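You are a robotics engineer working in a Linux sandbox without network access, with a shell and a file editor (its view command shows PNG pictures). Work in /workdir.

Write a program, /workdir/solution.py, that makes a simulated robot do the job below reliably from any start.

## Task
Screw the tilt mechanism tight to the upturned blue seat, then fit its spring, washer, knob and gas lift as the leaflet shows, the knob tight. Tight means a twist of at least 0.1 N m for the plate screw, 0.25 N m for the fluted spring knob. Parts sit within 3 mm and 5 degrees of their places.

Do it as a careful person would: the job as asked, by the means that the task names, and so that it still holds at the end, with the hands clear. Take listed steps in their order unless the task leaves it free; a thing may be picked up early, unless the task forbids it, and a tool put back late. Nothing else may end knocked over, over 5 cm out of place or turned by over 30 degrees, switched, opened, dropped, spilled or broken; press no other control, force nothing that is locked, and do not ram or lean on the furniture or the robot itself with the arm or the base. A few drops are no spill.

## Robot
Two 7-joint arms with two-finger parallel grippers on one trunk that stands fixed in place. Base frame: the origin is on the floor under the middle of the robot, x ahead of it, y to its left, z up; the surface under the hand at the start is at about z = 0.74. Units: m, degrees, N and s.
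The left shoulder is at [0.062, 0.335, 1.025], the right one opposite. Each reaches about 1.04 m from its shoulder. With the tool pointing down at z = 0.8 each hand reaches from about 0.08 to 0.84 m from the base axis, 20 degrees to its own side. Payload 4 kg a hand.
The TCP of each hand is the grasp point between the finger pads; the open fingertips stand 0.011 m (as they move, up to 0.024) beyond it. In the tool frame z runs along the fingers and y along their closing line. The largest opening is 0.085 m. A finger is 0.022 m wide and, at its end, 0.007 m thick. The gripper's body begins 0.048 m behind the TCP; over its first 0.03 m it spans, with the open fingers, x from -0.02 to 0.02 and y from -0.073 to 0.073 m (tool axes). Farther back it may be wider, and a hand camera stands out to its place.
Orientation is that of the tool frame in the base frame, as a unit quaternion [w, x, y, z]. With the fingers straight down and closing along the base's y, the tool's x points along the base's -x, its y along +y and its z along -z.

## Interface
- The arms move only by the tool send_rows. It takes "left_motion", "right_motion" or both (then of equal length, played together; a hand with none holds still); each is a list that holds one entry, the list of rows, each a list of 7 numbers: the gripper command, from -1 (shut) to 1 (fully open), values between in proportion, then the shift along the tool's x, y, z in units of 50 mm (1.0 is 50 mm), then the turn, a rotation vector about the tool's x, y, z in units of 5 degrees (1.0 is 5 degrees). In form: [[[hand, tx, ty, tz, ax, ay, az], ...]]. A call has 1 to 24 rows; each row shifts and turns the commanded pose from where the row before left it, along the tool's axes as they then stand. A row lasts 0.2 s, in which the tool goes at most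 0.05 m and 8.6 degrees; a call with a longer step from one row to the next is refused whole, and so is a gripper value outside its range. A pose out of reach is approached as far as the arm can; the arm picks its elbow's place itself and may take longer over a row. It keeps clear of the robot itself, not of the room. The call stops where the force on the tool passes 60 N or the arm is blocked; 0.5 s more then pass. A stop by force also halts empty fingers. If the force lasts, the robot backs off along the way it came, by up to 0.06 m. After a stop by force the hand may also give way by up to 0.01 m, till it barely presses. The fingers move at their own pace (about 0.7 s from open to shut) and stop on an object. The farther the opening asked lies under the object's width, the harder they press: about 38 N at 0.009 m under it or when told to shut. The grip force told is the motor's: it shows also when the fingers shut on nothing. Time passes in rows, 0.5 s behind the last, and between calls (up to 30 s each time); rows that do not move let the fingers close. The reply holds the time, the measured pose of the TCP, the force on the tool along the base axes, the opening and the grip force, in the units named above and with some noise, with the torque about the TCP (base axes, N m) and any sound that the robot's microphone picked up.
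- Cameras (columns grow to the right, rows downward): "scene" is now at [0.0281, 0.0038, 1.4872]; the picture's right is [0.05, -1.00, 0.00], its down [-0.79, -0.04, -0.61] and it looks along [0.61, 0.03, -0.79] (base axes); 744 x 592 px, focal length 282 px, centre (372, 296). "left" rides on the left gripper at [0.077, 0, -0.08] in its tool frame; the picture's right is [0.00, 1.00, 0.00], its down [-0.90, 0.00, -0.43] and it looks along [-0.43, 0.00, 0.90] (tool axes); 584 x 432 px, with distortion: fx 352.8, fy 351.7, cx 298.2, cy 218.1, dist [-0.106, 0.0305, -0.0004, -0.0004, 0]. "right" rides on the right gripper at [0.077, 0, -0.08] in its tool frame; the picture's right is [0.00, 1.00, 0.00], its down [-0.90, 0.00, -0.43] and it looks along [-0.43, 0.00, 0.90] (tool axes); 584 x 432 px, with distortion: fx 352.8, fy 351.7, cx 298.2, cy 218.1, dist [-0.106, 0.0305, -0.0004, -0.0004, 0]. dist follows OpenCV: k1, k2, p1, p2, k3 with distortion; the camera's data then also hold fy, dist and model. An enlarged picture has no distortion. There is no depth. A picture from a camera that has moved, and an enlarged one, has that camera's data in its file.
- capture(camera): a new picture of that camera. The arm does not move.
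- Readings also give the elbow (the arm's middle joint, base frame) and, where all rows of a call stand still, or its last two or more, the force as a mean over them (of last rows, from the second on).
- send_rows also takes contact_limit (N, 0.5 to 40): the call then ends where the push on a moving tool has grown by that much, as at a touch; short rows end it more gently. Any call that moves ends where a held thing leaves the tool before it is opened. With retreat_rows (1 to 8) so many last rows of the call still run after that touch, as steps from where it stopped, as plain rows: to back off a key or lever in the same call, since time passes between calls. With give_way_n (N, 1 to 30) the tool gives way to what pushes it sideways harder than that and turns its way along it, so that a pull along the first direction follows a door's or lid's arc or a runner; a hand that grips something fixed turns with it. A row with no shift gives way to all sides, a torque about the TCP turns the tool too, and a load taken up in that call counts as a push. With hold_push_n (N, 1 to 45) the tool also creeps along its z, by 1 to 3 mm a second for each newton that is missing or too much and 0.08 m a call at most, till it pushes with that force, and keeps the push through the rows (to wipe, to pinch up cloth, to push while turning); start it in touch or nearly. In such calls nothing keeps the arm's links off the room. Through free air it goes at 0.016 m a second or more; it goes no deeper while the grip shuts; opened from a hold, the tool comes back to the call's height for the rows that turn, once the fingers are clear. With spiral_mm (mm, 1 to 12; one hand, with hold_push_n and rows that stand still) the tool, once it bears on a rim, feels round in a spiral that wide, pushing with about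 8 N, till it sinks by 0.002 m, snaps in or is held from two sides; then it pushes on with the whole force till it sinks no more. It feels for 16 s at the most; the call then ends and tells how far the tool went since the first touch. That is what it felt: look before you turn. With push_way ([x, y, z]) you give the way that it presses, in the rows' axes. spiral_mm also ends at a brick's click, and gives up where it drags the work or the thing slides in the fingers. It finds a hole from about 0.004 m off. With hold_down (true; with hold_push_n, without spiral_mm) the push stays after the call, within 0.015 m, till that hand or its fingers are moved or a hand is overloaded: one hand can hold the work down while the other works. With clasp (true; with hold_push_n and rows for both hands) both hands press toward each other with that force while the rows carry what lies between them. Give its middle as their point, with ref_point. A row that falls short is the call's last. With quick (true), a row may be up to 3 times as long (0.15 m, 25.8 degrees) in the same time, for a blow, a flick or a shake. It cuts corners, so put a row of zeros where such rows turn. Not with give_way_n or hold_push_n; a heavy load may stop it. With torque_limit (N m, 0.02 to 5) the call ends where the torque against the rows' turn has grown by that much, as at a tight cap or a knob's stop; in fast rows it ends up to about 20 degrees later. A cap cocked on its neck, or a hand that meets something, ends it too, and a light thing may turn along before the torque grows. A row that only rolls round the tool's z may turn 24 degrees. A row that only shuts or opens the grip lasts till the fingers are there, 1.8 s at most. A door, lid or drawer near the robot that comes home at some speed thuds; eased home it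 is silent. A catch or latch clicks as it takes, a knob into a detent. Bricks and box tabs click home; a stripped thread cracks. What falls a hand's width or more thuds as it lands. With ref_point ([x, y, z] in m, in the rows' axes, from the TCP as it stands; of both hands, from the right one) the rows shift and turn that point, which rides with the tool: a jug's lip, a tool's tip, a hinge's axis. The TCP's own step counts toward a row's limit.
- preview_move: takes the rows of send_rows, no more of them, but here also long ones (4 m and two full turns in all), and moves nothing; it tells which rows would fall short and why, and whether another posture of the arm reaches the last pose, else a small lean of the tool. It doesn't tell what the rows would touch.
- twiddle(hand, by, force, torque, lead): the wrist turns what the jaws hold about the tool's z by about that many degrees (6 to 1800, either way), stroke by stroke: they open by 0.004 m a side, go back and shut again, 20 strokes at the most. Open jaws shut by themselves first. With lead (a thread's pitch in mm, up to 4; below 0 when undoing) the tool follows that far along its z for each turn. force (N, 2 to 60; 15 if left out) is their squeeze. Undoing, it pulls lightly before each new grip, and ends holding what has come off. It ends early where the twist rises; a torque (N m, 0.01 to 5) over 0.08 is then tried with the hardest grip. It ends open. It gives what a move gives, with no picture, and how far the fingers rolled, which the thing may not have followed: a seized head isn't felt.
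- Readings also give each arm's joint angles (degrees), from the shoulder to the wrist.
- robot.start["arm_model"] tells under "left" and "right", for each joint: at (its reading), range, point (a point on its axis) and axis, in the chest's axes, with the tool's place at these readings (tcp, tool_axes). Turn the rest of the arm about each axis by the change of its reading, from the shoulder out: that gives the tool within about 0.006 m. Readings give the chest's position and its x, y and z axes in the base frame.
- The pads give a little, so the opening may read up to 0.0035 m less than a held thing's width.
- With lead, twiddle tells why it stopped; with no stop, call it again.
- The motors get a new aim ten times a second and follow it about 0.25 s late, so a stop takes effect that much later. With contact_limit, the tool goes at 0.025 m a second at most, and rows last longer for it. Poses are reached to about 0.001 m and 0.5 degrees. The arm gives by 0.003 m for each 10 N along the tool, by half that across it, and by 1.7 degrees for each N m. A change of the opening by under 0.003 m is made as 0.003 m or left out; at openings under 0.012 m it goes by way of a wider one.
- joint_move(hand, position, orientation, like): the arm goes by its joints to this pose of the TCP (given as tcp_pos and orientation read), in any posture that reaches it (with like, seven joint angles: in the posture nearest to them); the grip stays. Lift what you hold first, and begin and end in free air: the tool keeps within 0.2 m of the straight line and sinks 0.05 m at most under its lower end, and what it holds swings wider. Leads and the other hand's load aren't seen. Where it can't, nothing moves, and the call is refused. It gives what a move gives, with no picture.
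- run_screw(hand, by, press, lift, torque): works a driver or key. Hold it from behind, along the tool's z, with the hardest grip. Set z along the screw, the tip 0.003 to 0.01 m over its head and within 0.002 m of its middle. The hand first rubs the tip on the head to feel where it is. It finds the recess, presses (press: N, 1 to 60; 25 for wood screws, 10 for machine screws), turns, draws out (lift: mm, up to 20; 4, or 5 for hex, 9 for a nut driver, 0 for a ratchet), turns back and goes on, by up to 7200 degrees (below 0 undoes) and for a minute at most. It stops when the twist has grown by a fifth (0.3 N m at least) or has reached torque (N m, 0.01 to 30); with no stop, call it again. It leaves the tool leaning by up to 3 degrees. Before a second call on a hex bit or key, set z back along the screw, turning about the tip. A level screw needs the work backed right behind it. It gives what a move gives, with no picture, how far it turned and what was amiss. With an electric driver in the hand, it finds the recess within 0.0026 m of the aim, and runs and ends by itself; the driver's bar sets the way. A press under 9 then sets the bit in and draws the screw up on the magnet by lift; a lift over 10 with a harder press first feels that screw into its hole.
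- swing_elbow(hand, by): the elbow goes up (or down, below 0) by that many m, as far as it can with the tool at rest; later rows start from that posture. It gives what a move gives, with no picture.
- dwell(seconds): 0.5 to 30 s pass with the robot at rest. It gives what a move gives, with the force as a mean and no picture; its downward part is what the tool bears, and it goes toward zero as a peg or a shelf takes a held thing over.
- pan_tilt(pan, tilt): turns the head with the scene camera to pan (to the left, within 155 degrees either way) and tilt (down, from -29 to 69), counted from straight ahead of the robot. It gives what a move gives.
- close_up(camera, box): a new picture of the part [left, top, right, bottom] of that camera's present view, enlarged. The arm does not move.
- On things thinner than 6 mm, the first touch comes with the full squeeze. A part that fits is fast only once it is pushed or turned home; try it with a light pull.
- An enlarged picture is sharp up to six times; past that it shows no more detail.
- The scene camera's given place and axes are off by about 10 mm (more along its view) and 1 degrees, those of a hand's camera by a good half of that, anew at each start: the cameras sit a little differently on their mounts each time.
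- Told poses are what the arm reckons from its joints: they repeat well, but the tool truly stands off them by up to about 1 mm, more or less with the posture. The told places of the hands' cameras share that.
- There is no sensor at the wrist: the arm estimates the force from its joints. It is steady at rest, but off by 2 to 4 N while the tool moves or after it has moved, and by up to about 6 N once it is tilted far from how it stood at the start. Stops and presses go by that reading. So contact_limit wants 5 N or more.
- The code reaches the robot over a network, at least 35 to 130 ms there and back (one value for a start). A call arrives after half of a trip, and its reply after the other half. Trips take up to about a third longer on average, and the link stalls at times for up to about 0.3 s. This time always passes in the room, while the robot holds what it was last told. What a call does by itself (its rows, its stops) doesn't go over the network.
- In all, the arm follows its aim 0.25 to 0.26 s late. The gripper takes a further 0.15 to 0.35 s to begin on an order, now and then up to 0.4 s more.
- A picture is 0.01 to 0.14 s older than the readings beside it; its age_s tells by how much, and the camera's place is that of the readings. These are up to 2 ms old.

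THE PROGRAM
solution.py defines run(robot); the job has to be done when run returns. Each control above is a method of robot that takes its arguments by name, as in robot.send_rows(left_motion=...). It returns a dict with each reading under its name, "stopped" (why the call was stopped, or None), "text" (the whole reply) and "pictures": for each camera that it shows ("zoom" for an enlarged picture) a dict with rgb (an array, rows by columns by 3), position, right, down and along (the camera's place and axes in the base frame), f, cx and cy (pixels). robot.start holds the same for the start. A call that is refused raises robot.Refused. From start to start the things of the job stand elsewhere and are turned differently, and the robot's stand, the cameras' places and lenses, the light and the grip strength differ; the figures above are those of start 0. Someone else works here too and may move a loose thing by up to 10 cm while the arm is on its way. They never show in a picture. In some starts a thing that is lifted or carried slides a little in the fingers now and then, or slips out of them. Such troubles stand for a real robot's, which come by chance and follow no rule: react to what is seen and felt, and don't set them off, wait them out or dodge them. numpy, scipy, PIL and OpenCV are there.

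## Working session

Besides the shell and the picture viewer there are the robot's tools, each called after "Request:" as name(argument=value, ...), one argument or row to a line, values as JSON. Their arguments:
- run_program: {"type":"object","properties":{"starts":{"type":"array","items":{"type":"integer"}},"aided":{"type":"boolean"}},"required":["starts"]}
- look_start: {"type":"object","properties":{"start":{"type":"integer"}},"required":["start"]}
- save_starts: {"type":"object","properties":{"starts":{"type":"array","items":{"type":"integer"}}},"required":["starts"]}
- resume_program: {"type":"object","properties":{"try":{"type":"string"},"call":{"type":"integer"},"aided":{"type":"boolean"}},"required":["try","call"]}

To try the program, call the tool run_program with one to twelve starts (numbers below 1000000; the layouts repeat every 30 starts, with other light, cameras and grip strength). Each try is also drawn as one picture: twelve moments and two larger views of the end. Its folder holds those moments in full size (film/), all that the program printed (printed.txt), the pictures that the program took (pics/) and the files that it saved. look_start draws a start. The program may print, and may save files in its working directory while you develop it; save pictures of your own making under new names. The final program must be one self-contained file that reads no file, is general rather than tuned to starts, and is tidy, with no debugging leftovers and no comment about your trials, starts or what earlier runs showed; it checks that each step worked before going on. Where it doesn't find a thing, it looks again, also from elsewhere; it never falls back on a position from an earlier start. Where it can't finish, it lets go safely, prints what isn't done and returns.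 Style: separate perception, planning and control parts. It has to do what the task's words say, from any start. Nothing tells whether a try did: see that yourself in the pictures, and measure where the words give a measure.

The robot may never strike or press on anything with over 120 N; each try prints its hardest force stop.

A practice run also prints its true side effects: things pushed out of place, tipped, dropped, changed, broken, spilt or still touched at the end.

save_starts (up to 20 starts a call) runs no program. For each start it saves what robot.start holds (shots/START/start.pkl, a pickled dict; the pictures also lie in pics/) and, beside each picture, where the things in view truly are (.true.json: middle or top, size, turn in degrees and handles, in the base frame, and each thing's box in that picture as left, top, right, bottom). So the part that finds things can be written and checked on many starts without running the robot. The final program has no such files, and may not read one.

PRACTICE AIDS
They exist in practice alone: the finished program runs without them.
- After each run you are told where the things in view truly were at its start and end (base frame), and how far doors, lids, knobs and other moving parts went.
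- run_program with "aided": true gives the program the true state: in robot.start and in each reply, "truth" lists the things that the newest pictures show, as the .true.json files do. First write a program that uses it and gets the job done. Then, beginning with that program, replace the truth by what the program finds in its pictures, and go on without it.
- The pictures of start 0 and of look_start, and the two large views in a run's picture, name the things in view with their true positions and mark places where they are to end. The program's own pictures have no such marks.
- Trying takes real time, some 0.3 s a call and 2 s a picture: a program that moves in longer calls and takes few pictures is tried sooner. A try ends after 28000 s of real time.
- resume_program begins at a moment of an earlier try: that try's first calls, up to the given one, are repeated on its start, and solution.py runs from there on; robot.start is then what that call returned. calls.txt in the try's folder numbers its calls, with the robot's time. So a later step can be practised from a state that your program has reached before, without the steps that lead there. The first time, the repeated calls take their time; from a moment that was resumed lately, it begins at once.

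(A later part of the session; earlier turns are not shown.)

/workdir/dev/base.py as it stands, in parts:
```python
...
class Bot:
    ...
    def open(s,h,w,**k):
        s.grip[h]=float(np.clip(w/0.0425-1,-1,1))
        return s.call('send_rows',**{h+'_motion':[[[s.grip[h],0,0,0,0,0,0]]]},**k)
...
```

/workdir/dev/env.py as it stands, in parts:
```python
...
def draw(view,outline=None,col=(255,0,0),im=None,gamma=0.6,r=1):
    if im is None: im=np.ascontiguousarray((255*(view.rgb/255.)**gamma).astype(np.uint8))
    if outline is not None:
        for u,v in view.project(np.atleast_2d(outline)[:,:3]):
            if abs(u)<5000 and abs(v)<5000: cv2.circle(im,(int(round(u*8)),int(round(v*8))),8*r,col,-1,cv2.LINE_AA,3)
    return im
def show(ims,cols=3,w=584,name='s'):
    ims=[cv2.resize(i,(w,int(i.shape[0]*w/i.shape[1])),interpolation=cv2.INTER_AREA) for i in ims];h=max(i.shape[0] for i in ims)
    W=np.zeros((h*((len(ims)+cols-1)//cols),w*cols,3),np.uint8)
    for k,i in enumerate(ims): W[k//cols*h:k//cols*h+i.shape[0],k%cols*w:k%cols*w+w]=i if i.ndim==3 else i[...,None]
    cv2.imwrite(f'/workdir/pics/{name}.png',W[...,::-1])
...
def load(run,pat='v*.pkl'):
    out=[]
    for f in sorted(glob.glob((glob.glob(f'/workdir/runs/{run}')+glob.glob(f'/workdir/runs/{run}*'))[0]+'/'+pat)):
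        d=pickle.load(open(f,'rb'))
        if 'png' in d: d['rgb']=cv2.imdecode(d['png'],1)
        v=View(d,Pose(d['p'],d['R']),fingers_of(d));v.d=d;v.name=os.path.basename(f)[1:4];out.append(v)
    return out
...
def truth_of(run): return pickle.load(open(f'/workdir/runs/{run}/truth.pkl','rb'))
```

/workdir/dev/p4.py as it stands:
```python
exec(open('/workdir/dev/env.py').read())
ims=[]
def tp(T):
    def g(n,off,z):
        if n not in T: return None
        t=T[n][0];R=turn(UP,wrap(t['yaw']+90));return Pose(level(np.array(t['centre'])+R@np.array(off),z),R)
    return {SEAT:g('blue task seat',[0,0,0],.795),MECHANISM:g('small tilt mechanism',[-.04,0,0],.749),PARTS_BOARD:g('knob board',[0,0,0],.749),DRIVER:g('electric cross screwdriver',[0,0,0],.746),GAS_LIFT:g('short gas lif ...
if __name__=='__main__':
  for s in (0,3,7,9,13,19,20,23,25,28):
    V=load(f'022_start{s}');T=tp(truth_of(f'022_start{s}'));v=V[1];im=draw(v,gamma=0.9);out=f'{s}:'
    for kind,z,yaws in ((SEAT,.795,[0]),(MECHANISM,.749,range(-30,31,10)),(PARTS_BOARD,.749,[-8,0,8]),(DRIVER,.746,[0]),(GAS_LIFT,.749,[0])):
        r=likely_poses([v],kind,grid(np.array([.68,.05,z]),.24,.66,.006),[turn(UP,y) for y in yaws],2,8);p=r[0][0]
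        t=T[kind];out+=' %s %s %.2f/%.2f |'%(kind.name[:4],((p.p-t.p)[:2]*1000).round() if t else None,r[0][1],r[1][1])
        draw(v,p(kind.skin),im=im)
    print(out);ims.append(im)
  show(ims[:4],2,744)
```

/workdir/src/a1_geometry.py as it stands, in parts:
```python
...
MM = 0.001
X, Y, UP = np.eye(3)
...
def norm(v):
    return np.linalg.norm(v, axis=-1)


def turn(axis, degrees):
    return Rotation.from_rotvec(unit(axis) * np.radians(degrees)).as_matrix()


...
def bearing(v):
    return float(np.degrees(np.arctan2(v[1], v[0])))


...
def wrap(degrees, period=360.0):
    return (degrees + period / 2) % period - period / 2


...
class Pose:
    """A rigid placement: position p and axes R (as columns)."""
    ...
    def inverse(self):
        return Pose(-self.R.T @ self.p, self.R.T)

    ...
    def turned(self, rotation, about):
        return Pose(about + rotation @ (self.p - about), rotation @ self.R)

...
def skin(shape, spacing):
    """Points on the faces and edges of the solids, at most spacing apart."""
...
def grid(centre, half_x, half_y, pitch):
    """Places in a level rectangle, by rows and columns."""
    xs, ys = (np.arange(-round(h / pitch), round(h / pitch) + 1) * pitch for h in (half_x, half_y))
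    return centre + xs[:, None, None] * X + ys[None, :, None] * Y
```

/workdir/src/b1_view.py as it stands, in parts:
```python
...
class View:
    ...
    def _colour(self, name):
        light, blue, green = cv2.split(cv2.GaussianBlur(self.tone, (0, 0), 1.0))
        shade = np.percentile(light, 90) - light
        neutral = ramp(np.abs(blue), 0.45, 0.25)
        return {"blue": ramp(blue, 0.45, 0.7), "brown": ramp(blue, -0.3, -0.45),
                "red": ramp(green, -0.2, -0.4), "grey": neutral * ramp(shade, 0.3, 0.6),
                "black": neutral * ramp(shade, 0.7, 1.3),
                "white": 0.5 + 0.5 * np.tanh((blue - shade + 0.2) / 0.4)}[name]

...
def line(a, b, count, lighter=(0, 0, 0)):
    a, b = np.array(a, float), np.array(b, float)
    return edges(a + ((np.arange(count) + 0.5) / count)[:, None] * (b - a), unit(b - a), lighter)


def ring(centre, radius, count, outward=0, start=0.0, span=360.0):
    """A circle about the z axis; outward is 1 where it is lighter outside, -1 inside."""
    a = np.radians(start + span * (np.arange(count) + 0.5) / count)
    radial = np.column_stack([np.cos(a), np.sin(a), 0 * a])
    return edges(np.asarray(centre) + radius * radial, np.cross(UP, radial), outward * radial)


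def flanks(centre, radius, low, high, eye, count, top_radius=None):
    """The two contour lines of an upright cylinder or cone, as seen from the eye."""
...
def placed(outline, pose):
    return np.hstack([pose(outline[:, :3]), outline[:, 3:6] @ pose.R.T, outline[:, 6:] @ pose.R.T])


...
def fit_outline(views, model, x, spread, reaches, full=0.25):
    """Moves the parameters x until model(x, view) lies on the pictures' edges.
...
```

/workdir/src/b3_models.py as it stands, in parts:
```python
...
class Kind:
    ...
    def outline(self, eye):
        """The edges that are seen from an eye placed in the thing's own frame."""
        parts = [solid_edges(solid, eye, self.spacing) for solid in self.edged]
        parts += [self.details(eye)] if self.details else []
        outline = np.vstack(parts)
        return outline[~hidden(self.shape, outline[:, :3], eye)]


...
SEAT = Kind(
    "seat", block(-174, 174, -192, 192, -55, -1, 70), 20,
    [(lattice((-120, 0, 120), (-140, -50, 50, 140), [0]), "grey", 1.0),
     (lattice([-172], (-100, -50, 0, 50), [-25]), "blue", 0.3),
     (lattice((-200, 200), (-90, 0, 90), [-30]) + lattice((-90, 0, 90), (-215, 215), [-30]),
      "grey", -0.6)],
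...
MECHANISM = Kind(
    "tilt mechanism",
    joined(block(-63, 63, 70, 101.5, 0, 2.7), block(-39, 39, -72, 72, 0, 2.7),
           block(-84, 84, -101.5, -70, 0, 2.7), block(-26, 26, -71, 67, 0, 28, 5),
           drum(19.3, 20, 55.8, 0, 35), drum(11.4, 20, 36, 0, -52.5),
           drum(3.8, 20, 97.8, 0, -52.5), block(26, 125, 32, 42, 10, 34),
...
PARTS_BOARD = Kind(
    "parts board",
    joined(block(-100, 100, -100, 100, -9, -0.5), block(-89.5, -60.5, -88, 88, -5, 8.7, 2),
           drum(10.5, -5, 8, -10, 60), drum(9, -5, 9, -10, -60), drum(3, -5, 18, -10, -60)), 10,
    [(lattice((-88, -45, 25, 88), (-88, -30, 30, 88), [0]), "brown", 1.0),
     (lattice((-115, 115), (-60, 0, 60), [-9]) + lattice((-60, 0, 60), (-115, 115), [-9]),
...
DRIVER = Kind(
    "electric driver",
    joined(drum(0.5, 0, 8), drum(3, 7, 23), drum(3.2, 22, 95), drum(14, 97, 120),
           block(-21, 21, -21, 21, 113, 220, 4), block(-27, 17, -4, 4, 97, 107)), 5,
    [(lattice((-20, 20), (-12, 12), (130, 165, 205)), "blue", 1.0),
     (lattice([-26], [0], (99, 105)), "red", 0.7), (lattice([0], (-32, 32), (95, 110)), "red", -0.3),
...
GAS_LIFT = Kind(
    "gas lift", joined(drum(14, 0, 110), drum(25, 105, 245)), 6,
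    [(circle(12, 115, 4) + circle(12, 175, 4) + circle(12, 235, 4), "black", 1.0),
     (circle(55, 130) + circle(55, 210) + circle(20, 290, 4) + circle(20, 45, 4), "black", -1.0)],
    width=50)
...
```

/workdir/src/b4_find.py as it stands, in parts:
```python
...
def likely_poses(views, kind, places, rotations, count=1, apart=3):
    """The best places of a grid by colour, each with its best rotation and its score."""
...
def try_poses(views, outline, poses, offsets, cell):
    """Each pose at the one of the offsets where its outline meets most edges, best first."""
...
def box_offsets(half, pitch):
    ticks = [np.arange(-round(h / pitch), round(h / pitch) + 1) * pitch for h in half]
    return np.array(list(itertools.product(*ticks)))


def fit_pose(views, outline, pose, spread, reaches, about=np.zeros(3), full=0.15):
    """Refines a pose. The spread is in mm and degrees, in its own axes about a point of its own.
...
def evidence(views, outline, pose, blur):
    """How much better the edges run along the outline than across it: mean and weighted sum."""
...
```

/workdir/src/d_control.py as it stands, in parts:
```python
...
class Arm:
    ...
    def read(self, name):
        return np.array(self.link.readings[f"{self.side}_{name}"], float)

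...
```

View /workdir/pics/s.png

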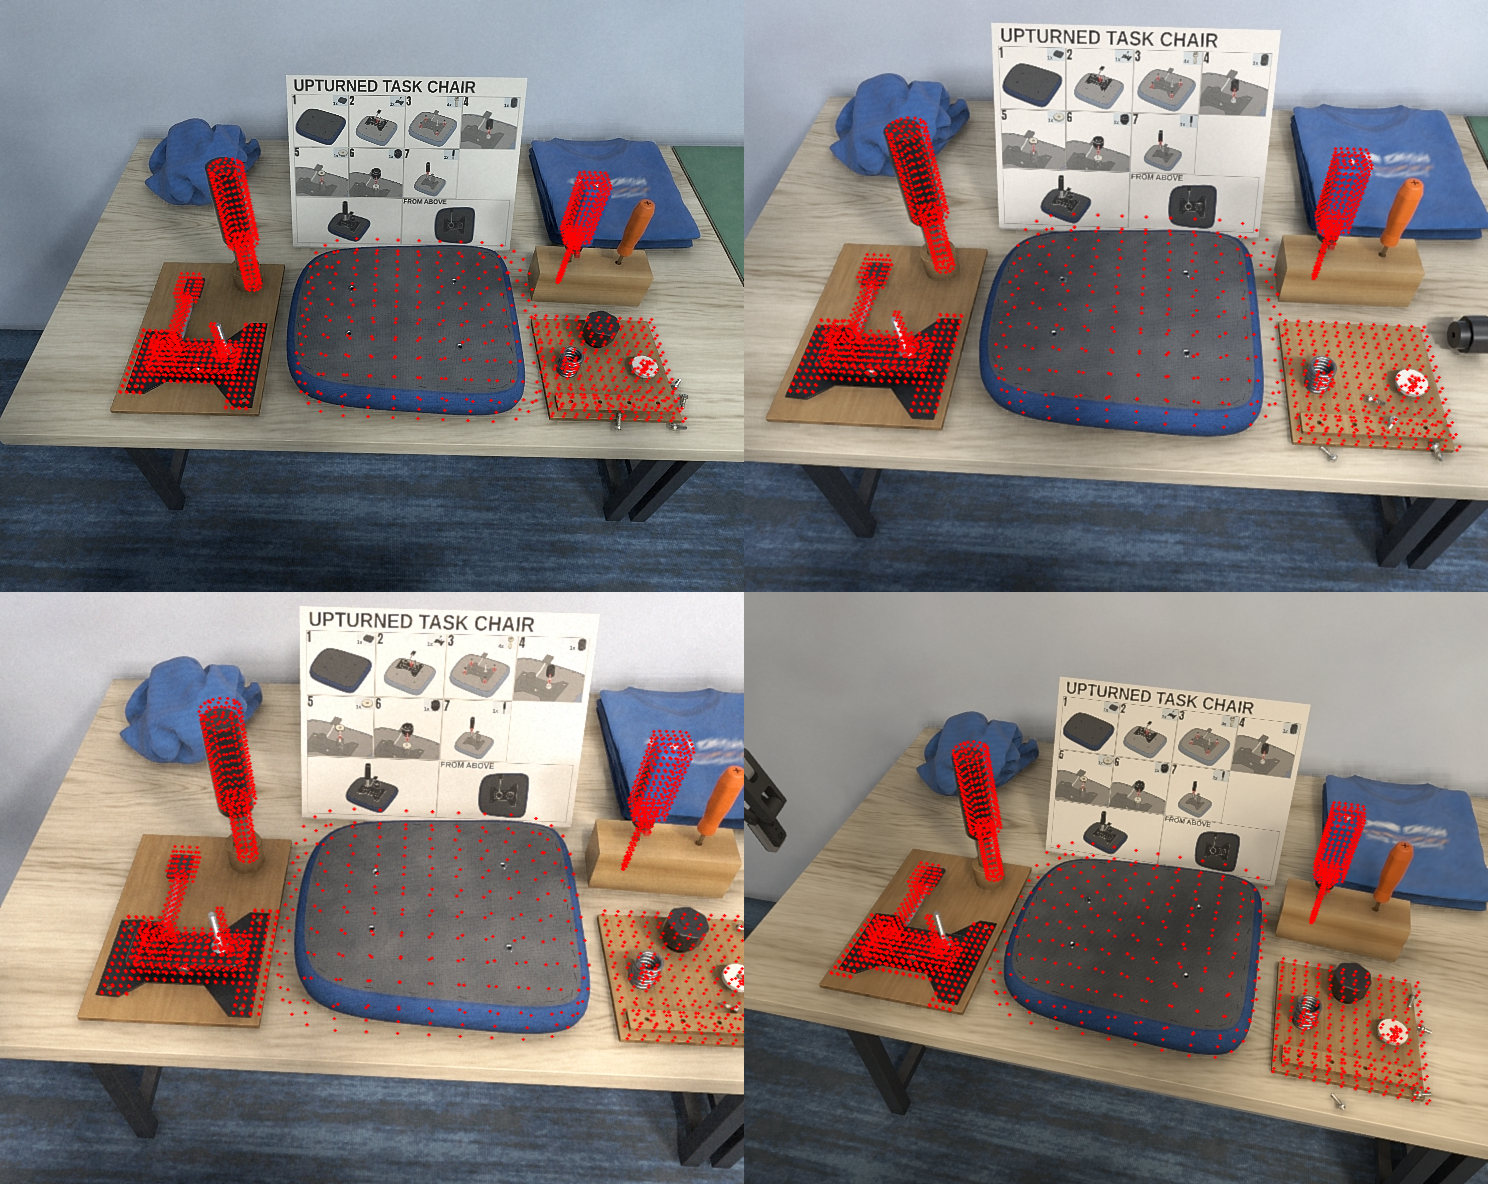

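```bash
cd /workdir && for f in e3 e5 e6 e7; do echo "# $f"; cut -c1-230 dev/$f.py; done
```

```text
# e3
def run(robot):
    link=Link(robot);LINK[0]=link;link.n=0
    L,R=[Arm(link,s,robot.start['arm_model'][s]) for s in('left','right')]
    seat=Pose(level(true('blue task seat')[0]['centre'],0.795))
    mech=Pose(level(np.array(true('small tilt mechanism')[0]['centre'])-[0.04,0,0],0.749))
    for A in(L,R): P(A.calibrate(),A.mount.p.tolist(),A.mount.R.tolist());A.jaws(0.085)
    R.begin([Pose([0.42,-0.42,1.1],tool_axes(0,0))])
    G=Pose([0,-0.012,0.028],tool_axes(-90,12))
    offs=[[0,0.04,0.12]]
    def survey(T,outline):
        V=[]
        for o in offs:
            L.move((T@G).shifted(o));V+=[L.look(T(h),0.035) for h in HOLES]
        T,q=fit_pose(V,outline,T,[3,3,2,.3,.3,1],[4,2,1,.6,.4]);P('fit',T.p,T.yaw,T.axis,q);return T
    L.begin([(seat@G).shifted(offs[0]),seat@G,(seat@G).shifted(offs[0]),(mech@G).shifted(offs[0]),mech@G])
    S=survey(seat,inserts_outline);M=survey(mech,mechanism_outline)
    S=Pose(S.p,turn(UP,S.yaw));M=Pose(M.p,turn(UP,M.yaw))
    L.jaws(0.075);L.move((M@G).shifted([0,0,0.06]));L.move(M@G,pace=0.4,within=0.4*MM);L.show('at');L.look()
    L.jaws(0.03);L.show('grip');L.look()
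    L.shift([0,0,0.02],pace=0.2);L.show('lift');v=L.look();P(true('small tilt mechanism'))
    L.shift([-0.025,0,0.05],pace=0.4);L.shift([0,S.p[1]-M.p[1]+0.05,0],pace=0.5);L.move((S@G).shifted([0,0,0.022]),pace=0.5);L.show('over');L.look();P(true('small tilt mechanism'))
    L.move((S@G).shifted([0,0,0.004]),pace=0.3,within=0.3*MM);L.show('hover');L.look()
    P(L.feel([0,0,-0.008],7,0.004));L.show('down');L.look();P(true('small tilt mechanism'))
    L.jaws(0.075);L.shift([0,0,0.1]);L.jaws(0.085)
    for k in(0,2):
        c=S((HOLES[k]+HOLES[k+1])/2);L.move(Pose(c+[0,0,0.2]-G.R@L.mount.p+([0,0.03,0] if k==0 else[0,0.06,0]),G.R))
        for h in HOLES[k:k+2]: L.look(S(h),0.02)
    P(true('small tilt mechanism'));P('S',S.p.tolist(),S.yaw)
    L.move(Pose([0.5,0.42,1.05],tool_axes(-90,0)))
# e5
def run(robot):
    link,L,R=setup(robot)
    tip=np.array([0.7565,-0.248,0.746]);head=np.array([0.5762,-0.0552,0.807])
    A=tool_axes(0,45);G=Pose(level(tip,0.878)-0.006*A[:,2],A)
    T=G.inverse()@Pose(tip)
    D=lambda p,yaw:Pose(p,turn(UP,yaw))@T.inverse()
    R.jaws(0.07)
    R.begin([G.shifted([-0.12,0.02,0.04]),G,G.shifted(0.09*UP),D(head+0.05*UP,20),D(head,20)],1.03)
    R.look(level(tip,0.86),0.1);R.move(G.shifted([-0.12,-0.05,0.04]));R.look(level(tip,0.86),0.1)
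    R.move(G.shifted([-0.07,0,0.0]));R.look()
    R.move(G,pace=0.4,within=0.4*MM);R.look();R.jaws(0);R.show('grip');R.look()
    R.shift(0.08*UP,pace=0.3);R.show('up');R.look();R.look(R.pose(T.p),0.02);P(true('electric cross screwdriver'))
    L.begin([L.facing(head+0.02*UP,0.3,-80,35)],1.05)
    R.move(D(head+0.05*UP+[0.05,-0.1,0],10),D(head+0.03*UP,20),pace=0.5);L.look(head+0.12*UP,0.14);L.look(head+0.03*UP,0.03)
    R.move(D(head+0.004*UP,20),pace=0.3,within=0.3*MM);R.show('hover');R.look(head,0.02);L.look(head,0.02)
    P(R.feel(-0.012*UP,5,0.004));R.show('touch');P(R.pose(T.p)-head);R.look(head,0.02);L.look(head,0.02)
    for i in range(7):
        o=R.press(10,2);R.show('press');R.look(head,0.02);L.look(head,0.02)
        P(R.pose(T.p)-head,[(t['centre'],t['yaw']) for t in true('plate screw')[:1]],[t['now'] for t in true('electric cross screwdriver shaft')])
# e6
def run(robot):
    link,L,R=setup(robot)
    tip=np.array([0.7565,-0.248,0.746]);A=tool_axes(0,45);G=Pose(level(tip,0.878)-0.006*A[:,2],A)
    L.begin([Pose([0.5,0.42,1.05],tool_axes(-90,0))],1.05)
    R.send(R.rows([R.pose.shifted(0.03*UP)],0.3));R.look(R.pose(G.inverse()(tip)),0.02);P(true('plate screw')[0])
    R.move(G.shifted([-0.05,0.03,0.11]),G.shifted(0.075*UP),pace=0.5);R.move(G.shifted(0.068*UP),within=0.3*MM);R.look(level(tip,0.81),0.02)
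    P(R.feel(-0.075*UP,6,0.02));R.show('back');R.jaws(0.07);R.shift([-0.08,0,0.03]);R.look();P(true('electric cross screwdriver'))
    stud=np.array([0.648,0.034,0.795])+STUD_TOP;V=[]
    A=tool_axes(30,0)
    R.begin([R.facing(stud,0.16,30,0),Pose(stud,A)],1.0);a=R.pose
    for s in(1,-1):
        R.move(a.shifted(a.R[:,1]*0.025*s));V.append(R.look(stud-0.02*UP,0.04))
    T,q=fit_pose(V,stud_outline,Pose(stud-STUD_TOP),[3,3,2,0,0,0],[3,2,1,.6,.4]);stud=T(STUD_TOP);P('stud',stud,q)
    for name,c,top,below,w,target in(('tilt spring',[0.568,-0.231],0.791,0.02,0.055,0.795+0.071),('spring washer',[0.568,-0.351],0.766,0.008,0.06,0.795+0.078),('fluted spring knob',[0.633,-0.291],0.794,0.025,0.08,0.795+0.098+0.045
        c=level(c,top);R.jaws(w);G=Pose(c+(0.021-below)*UP,A)
        R.move(Pose(level(R.pose.p,0.97),A));R.move(G.shifted(0.09*UP));R.look(c,0.04);R.move(G,pace=0.4,within=0.4*MM);R.look(c,0.04);R.jaws(0);R.show(name);R.look(c,0.04)
        h=top-true(name)[0]['foot_top_z'][0]
        D=G.shifted(stud+(h+0.004)*UP-c);R.move(Pose(level(G.p,D.p[2]+0.01),A),pace=0.5);R.move(D.shifted(0.01*UP),pace=0.6);R.move(D,pace=0.3,within=0.3*MM);R.look(stud+h/2*UP,0.04);P(true(name))
        P(R.feel(-0.08*UP,6,0.02));R.show('down');P('went',D.p-R.pose.p-0.004*UP);R.look(R.pose.p,0.04);P(true(name))
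        if 'knob' not in name: R.jaws(w);R.shift(0.07*UP);R.look(stud,0.05);P(true(name))
    for i in range(3):
        o=link.call('twiddle',hand='right',by=720,force=15,torque=0.4,lead=1.25);R.show('tw');R.look(R.pose.p,0.04);P(true(name))
# e7
def run(robot):
    link,L,R=setup(robot)
    c=np.array([0.6475,-0.02,0.915])
    R.move(Pose(c,tool_axes(90,0)));R.jaws(0.04);R.show('grip')
    for i in range(14):
        R.send(R.rows([R.pose.turned(turn(UP,-8),c)],0.3)+[R.row()]*3);P(i,round(R.pose.yaw,1),R.read('wrist_torque'),R.force,R.opening)
        if abs(R.read('wrist_torque')[2])>1.1: break
        if i%3==2: R.look(c,0.04);P([(t['yaw'],t['foot_top_z']) for t in true('fluted spring knob')+true('blue task seat')])
    R.look(c,0.04);P([(t['yaw'],t['foot_top_z']) for t in true('fluted spring knob')+true('blue task seat')])
    R.jaws(0.075);R.show('open');R.shift(0.06*UP);R.move(Pose([0.45,-0.4,1.05],tool_axes(0,0)))
    foot=np.array([0.753,0.314,0.749]);sock=np.array([0.6475,0.0335,0.795])+SOCKET
    A=tool_axes(-10,45);G=Pose(level(foot,0.88)-0.009*A[:,2],A);T=G.inverse()@Pose(foot)
    D=lambda p,yaw:Pose(p,turn(UP,yaw))@T.inverse()
    L.begin([G.shifted([-0.12,0.02,0.04]),G,G.shifted(0.12*UP),D(sock+0.02*UP,-25),D(sock-0.03*UP,-25)],1.05)
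    L.look(level(foot,0.85),0.12);L.move(G.shifted([-0.06,0.01,0]));L.look();L.move(G,pace=0.4,within=0.4*MM);L.jaws(0);L.show('grip');L.look()
    L.shift(0.05*UP,pace=0.3);L.show('up');L.look();L.look(L.pose(T.p),0.03);P(true('short gas lift'))
    L.shift(0.08*UP);L.move(D(sock+0.02*UP,-25),pace=0.5);L.look(sock,0.04);L.move(D(sock+0.003*UP,-25),pace=0.3,within=0.3*MM);L.look(sock,0.04);P(true('short gas lift'))
    P(L.feel(-0.04*UP,6,0.01));L.show('in');L.look(sock,0.04);P(true('short gas lift'))
    for f in(8,15,25,35):
        L.press(f,1.5);L.show(f);L.look(sock,0.04);P(true('short gas lift'))
    L.jaws(0.085);L.shift([-0.06,0.04,0.03]);L.look();P(true('short gas lift'),true('small tilt mechanism'))
```

```bash
cd /workdir && sed -i 's/"brown": ramp(blue, -0.3, -0.45)/"brown": ramp(blue, -0.15, -0.75)/' src/b1_view.py && cat > dev/p5.py <<'E'
exec(open('/workdir/dev/p4.py').read().split("if __name__")[0])
rng=np.random.default_rng(1)
def find_level(views,kind,guess,half,yaw,cell):
    cell*=MM
    pose=guess
    if kind is not SEAT:
        pose=likely_poses(views,kind,grid(guess.p,half,half,.004),[turn(UP,y)@guess.R for y in np.linspace(-yaw,yaw,2*(yaw//5)+1)])[0][0];half=.014;yaw=min(yaw,8)
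    step=np.degrees(cell/norm(kind.skin[:,:2]).max())*1.5
    poses=[pose.turned(turn(UP,a),pose.p) for a in np.linspace(-yaw,yaw,2*int(yaw/step)+1)] if yaw else [pose]
    pose=try_poses(views,kind.outline,poses,box_offsets([half,half,0],cell),cell)[0]
    for reaches in ([4,2.5],[1.5,1]):
        pose,share=fit_pose(views,kind.outline,pose,[5,5,1,0,0,3*(yaw>0)],reaches)
    return pose,share,evidence(views,kind.outline,pose,0.6*MM)[0]
for s in (0,3,7,9,13,19,20,23,25,28):
    V=load(f'022_start{s}');T=tp(truth_of(f'022_start{s}'));out=f'{s}:'
    for kind,tag,yaw in ((SEAT,'seat',10),(MECHANISM,'mech',20),(PARTS_BOARD,'survey',15),(DRIVER,'driver',10),(GAS_LIFT,'lift',0)):
        W=[v for v in V if v.d['tag']==tag];t=T[kind]
        if t is None: continue
        t0=time.time();p,sh,q=find_level(W,kind,Pose(t.p+np.r_[rng.uniform(-.05,.05,2),0]),.07,yaw,2)
        out+=' %s %s %.1f %.2f %.2f|'%(kind.name[:2],((p.p-t.p)*1000).round().astype(int),wrap(p.yaw-t.yaw),sh,q)
        if s in(0,25): ims.append(draw(W[0],placed(kind.outline(p.inverse()(W[0].eye)),p),gamma=.8))
    print(out)
show(ims,4,470)
E
time python3 dev/p5.py
```

```text
0: se [-2  0 -3] 0.0 0.79 0.76| ti [-1  1 -4] -0.1 0.82 0.82| pa [ 0 -1 -3] 0.2 0.32 0.45| el [11  0 -1] -2.4 0.24 0.39| ga [-10  -2  -1] 0.0 0.23 0.36|
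3: se [-3 -4 -2] 0.1 0.79 0.76| ti [-1 -2 -2] 0.0 0.81 0.80| pa [-2  0 -1] 0.1 0.74 0.80| el [4 0 0] 0.5 0.40 0.52| ga [-9  1  0] 0.0 0.23 0.39|
7: se [-1 -1  0] 0.0 0.88 0.72| ti [0 0 0] -0.1 0.87 0.77| pa [ 5 -2 -5] -0.2 0.68 0.75| el [-4  1 -2] 5.4 0.24 0.31| ga [4 0 0] 0.0 0.54 0.63|
9: se [-1  3 -1] 0.1 0.58 0.71| ti [-1  4 -1] 0.0 0.72 0.80| pa [-2  1 -1] 0.1 0.79 0.79| el [4 0 0] 0.6 0.33 0.53| ga [ 2 -5  0] 0.0 0.39 0.64|
13: se [-1 -2 -1] -0.0 0.90 0.75| ti [-1 -1 -1] 0.3 0.87 0.79| pa [-1  0 -1] -0.5 0.82 0.78| el [ 3  1 -1] 0.7 0.38 0.54| ga [ 5  1 -1] -3.0 0.41 0.61|
19: se [-2 -3 -2] 0.1 0.73 0.73| ti [-2 -1 -2] 0.2 0.80 0.76| pa [-1  0 -2] 0.1 0.87 0.80| el [5 0 1] 1.4 0.40 0.53| ga [-27   2   0] 2.0 0.37 0.33|
20: se [-4 -1 -3] 0.1 0.76 0.73| ti [-3  0 -2] -0.0 0.81 0.79| pa [-2  0 -1] 0.0 0.80 0.80| el [5 0 1] 0.2 0.41 0.53| ga [4 0 1] 0.0 0.50 0.63|
23: se [-2  2 -1] 1.0 0.26 0.31| ti [-2 -1  1] 0.0 0.41 0.54| pa [-1  1 -1] 0.2 0.86 0.80| el [ 4  2 -1] 1.3 0.37 0.52| ga [11 -2 -1] 2.0 0.27 0.51|
25: se [ 0 -1 -1] 0.1 0.76 0.77| ti [ 0  0 -1] 0.1 0.81 0.82| pa [ 0  0 -1] -0.0 0.86 0.79| el [ 2  0 -1] 1.0 0.32 0.51| ga [-34   3  -2] 0.0 0.24 0.32|
28: se [-2 -2 -2] 0.2 0.85 0.75| ti [-2  0 -2] 0.1 0.84 0.80| pa [-3  1 -2] 0.1 0.86 0.80| el [ 3  0 -1] 2.9 0.40 0.49| ga [4 0 1] 0.0 0.56 0.65|
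real	0m11.558s
user	0m11.035s
sys	0m0.437s
```

View /workdir/pics/s.png

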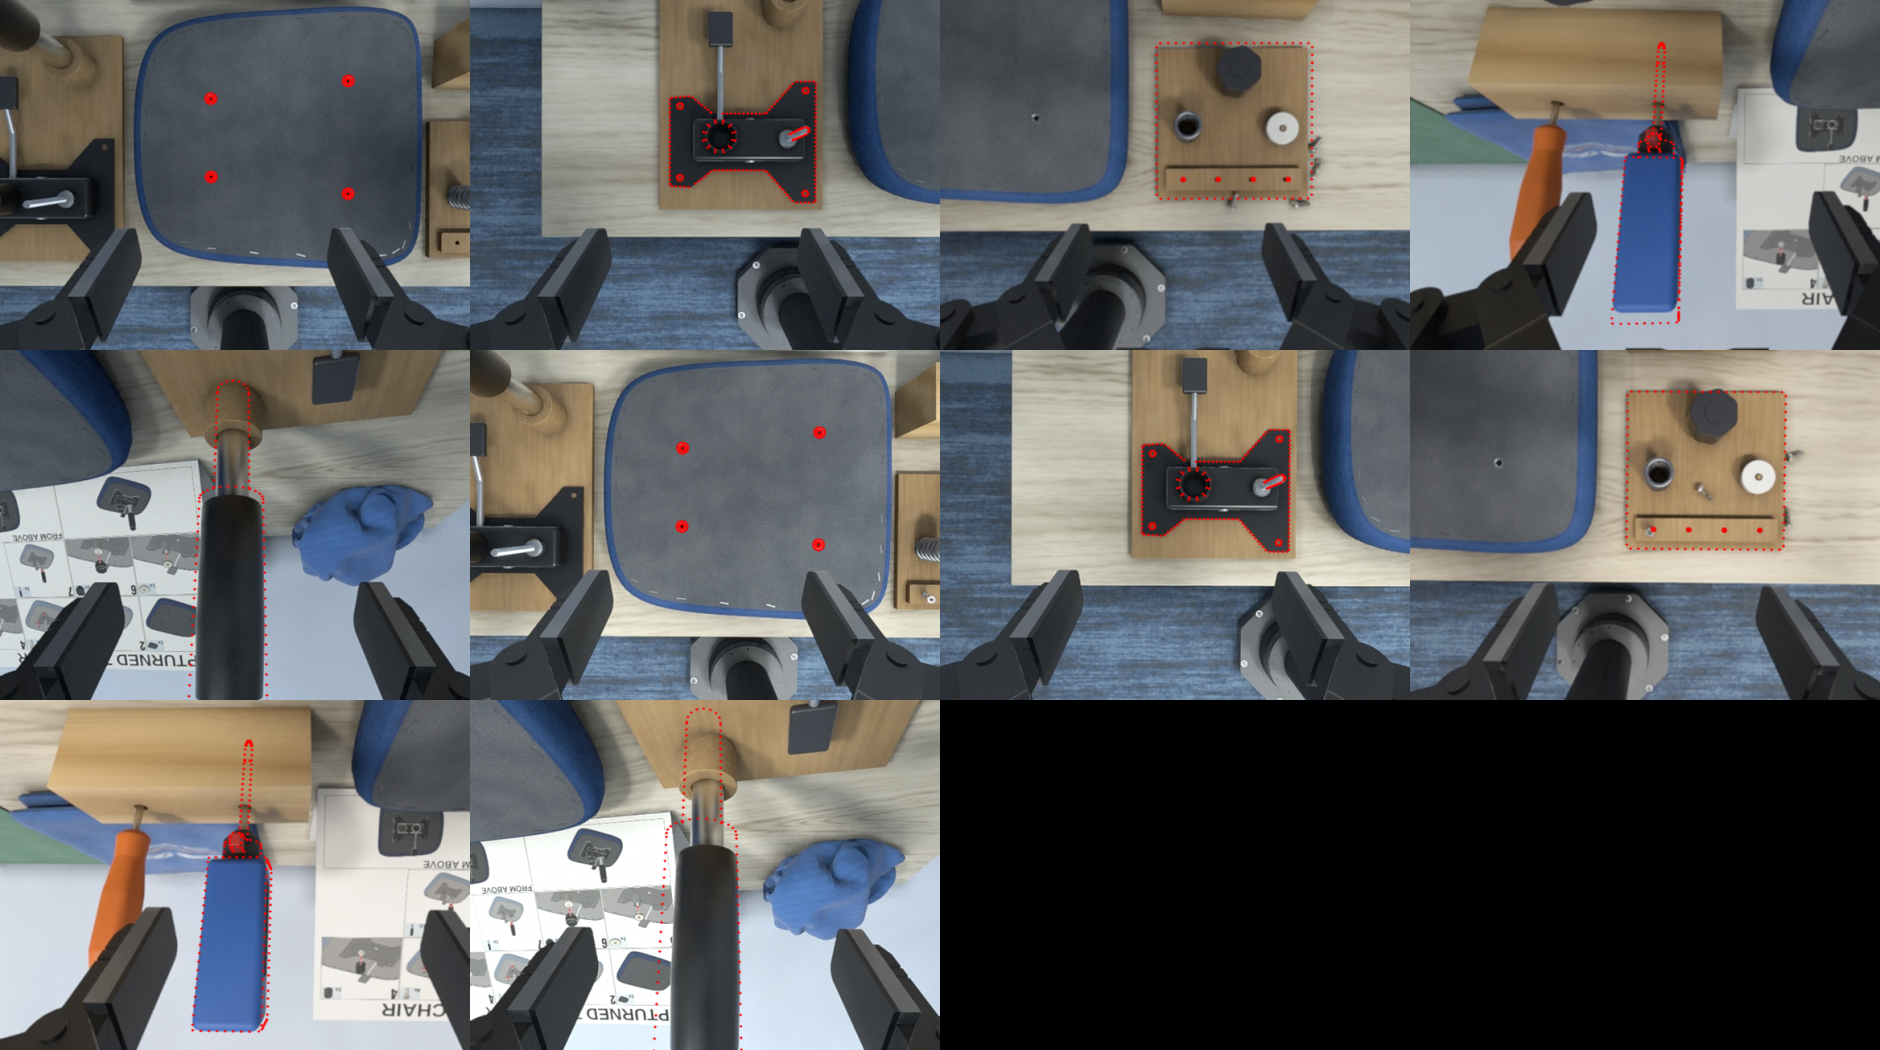

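```bash
cd /workdir && cat > dev/p6.py <<'E'
exec(open('/workdir/dev/p4.py').read().split("if __name__")[0])
ims=[]
for s in (3,9,13,19,20,25,28):
    V=load(f'022_start{s}');T=tp(truth_of(f'022_start{s}'))
    W=[v for v in V if v.d['tag']=='lift'];t=T[GAS_LIFT]
    def m(x,v):
        c=t.p+[x[0],x[1],0];b=bearing(v.eye-c)
        return np.vstack([flanks(c,x[2],c[2]+.11,c[2]+.2,v.eye,20),flanks(c,x[3],c[2]+.05,c[2]+.08,v.eye,10),ring(c+x[4]*UP,x[2],16,0,b-70,140),ring(c+x[5]*UP,x[6],12,0,b-70,140)])
    x,sh=fit_outline(W,m,[0,0,.025,.014,.105,.04,.026],[.003,.003,.002,.002,.01,.003,.003],np.array([6,4,2,1,1])*MM,0.15);print(s,(x*1000).round(1),round(sh,2),end=' | ')
    if s in(3,25): ims.append(draw(W[0],m(x,W[0]),gamma=.6))
    W=[v for v in V if v.d['tag']=='driver'];t=T[DRIVER]
    def m(x,v):
        P=Pose(t.p+[x[0],x[1],0],t.R@turn(UP,x[2]+1e-9));e=P.inverse()(v.eye)
        a,b,lo,hi=x[3:7]
        return placed(np.vstack([line([-a,s*b,lo+.005],[-a,s*b,hi-.005],20) for s in(1,-1)]+[line([-a,-.015,z],[-a,.015,z],8) for z in(lo,hi)]+[flanks(np.zeros(3),x[7],.068,.082,e,8)]),P)
    x,sh=fit_outline(W,m,[0,0,0,.02,.02,.113,.22,.003],[.003,.003,1,.002,.002,.01,.01,.001],np.array([4,3,2,1,1])*MM,0.15);x[2]/=1000;print((x*1000).round(1),round(sh,2))
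    if s in(3,25): ims.append(draw(W[0],m(x,W[0]),gamma=.6))
show(ims,2,700)
E
python3 dev/p6.py
```

```text
3 [  1.6  -0.3  24.4  13.1 108.1  40.7  24.6] 0.72 | [  2.7  -0.4   3.1  13.7  21.8 111.8 221.2   3.2] 0.88
9 [ -3.   -3.9  23.9  12.9 107.3  39.9  24.9] 0.66 | [  2.5   0.2   2.   15.7  21.1 112.  220.5   3.1] 0.88
13 [ -0.2   0.9  24.1  13.3 106.   40.9  25.7] 0.72 | [  2.8   1.1   2.9  13.9  21.8 111.  220.8   3.2] 0.87
19 [ -0.1   0.2  24.3  13.2 108.2  40.9  24.4] 0.71 | [  3.2   0.3   1.6  15.8  21.  113.1 221.6   3.1] 0.93
20 [ -0.3   0.8  24.2  13.2 107.8  40.7  24.5] 0.69 | [  4.8   0.3   3.3  14.4  21.8 112.4 222.    3.2] 0.88
25 [ -0.1   0.8  24.3  13.4 106.2  38.8  25.5] 0.73 | [  1.2  -0.4   4.1  13.4  21.8 111.3 220.8   3.1] 0.91
28 [  1.8   0.3  24.6  13.2 107.   39.6  24.7] 0.73 | [  1.1  -0.    1.2  17.1  20.7 112.1 219.4   3.1] 0.86
```

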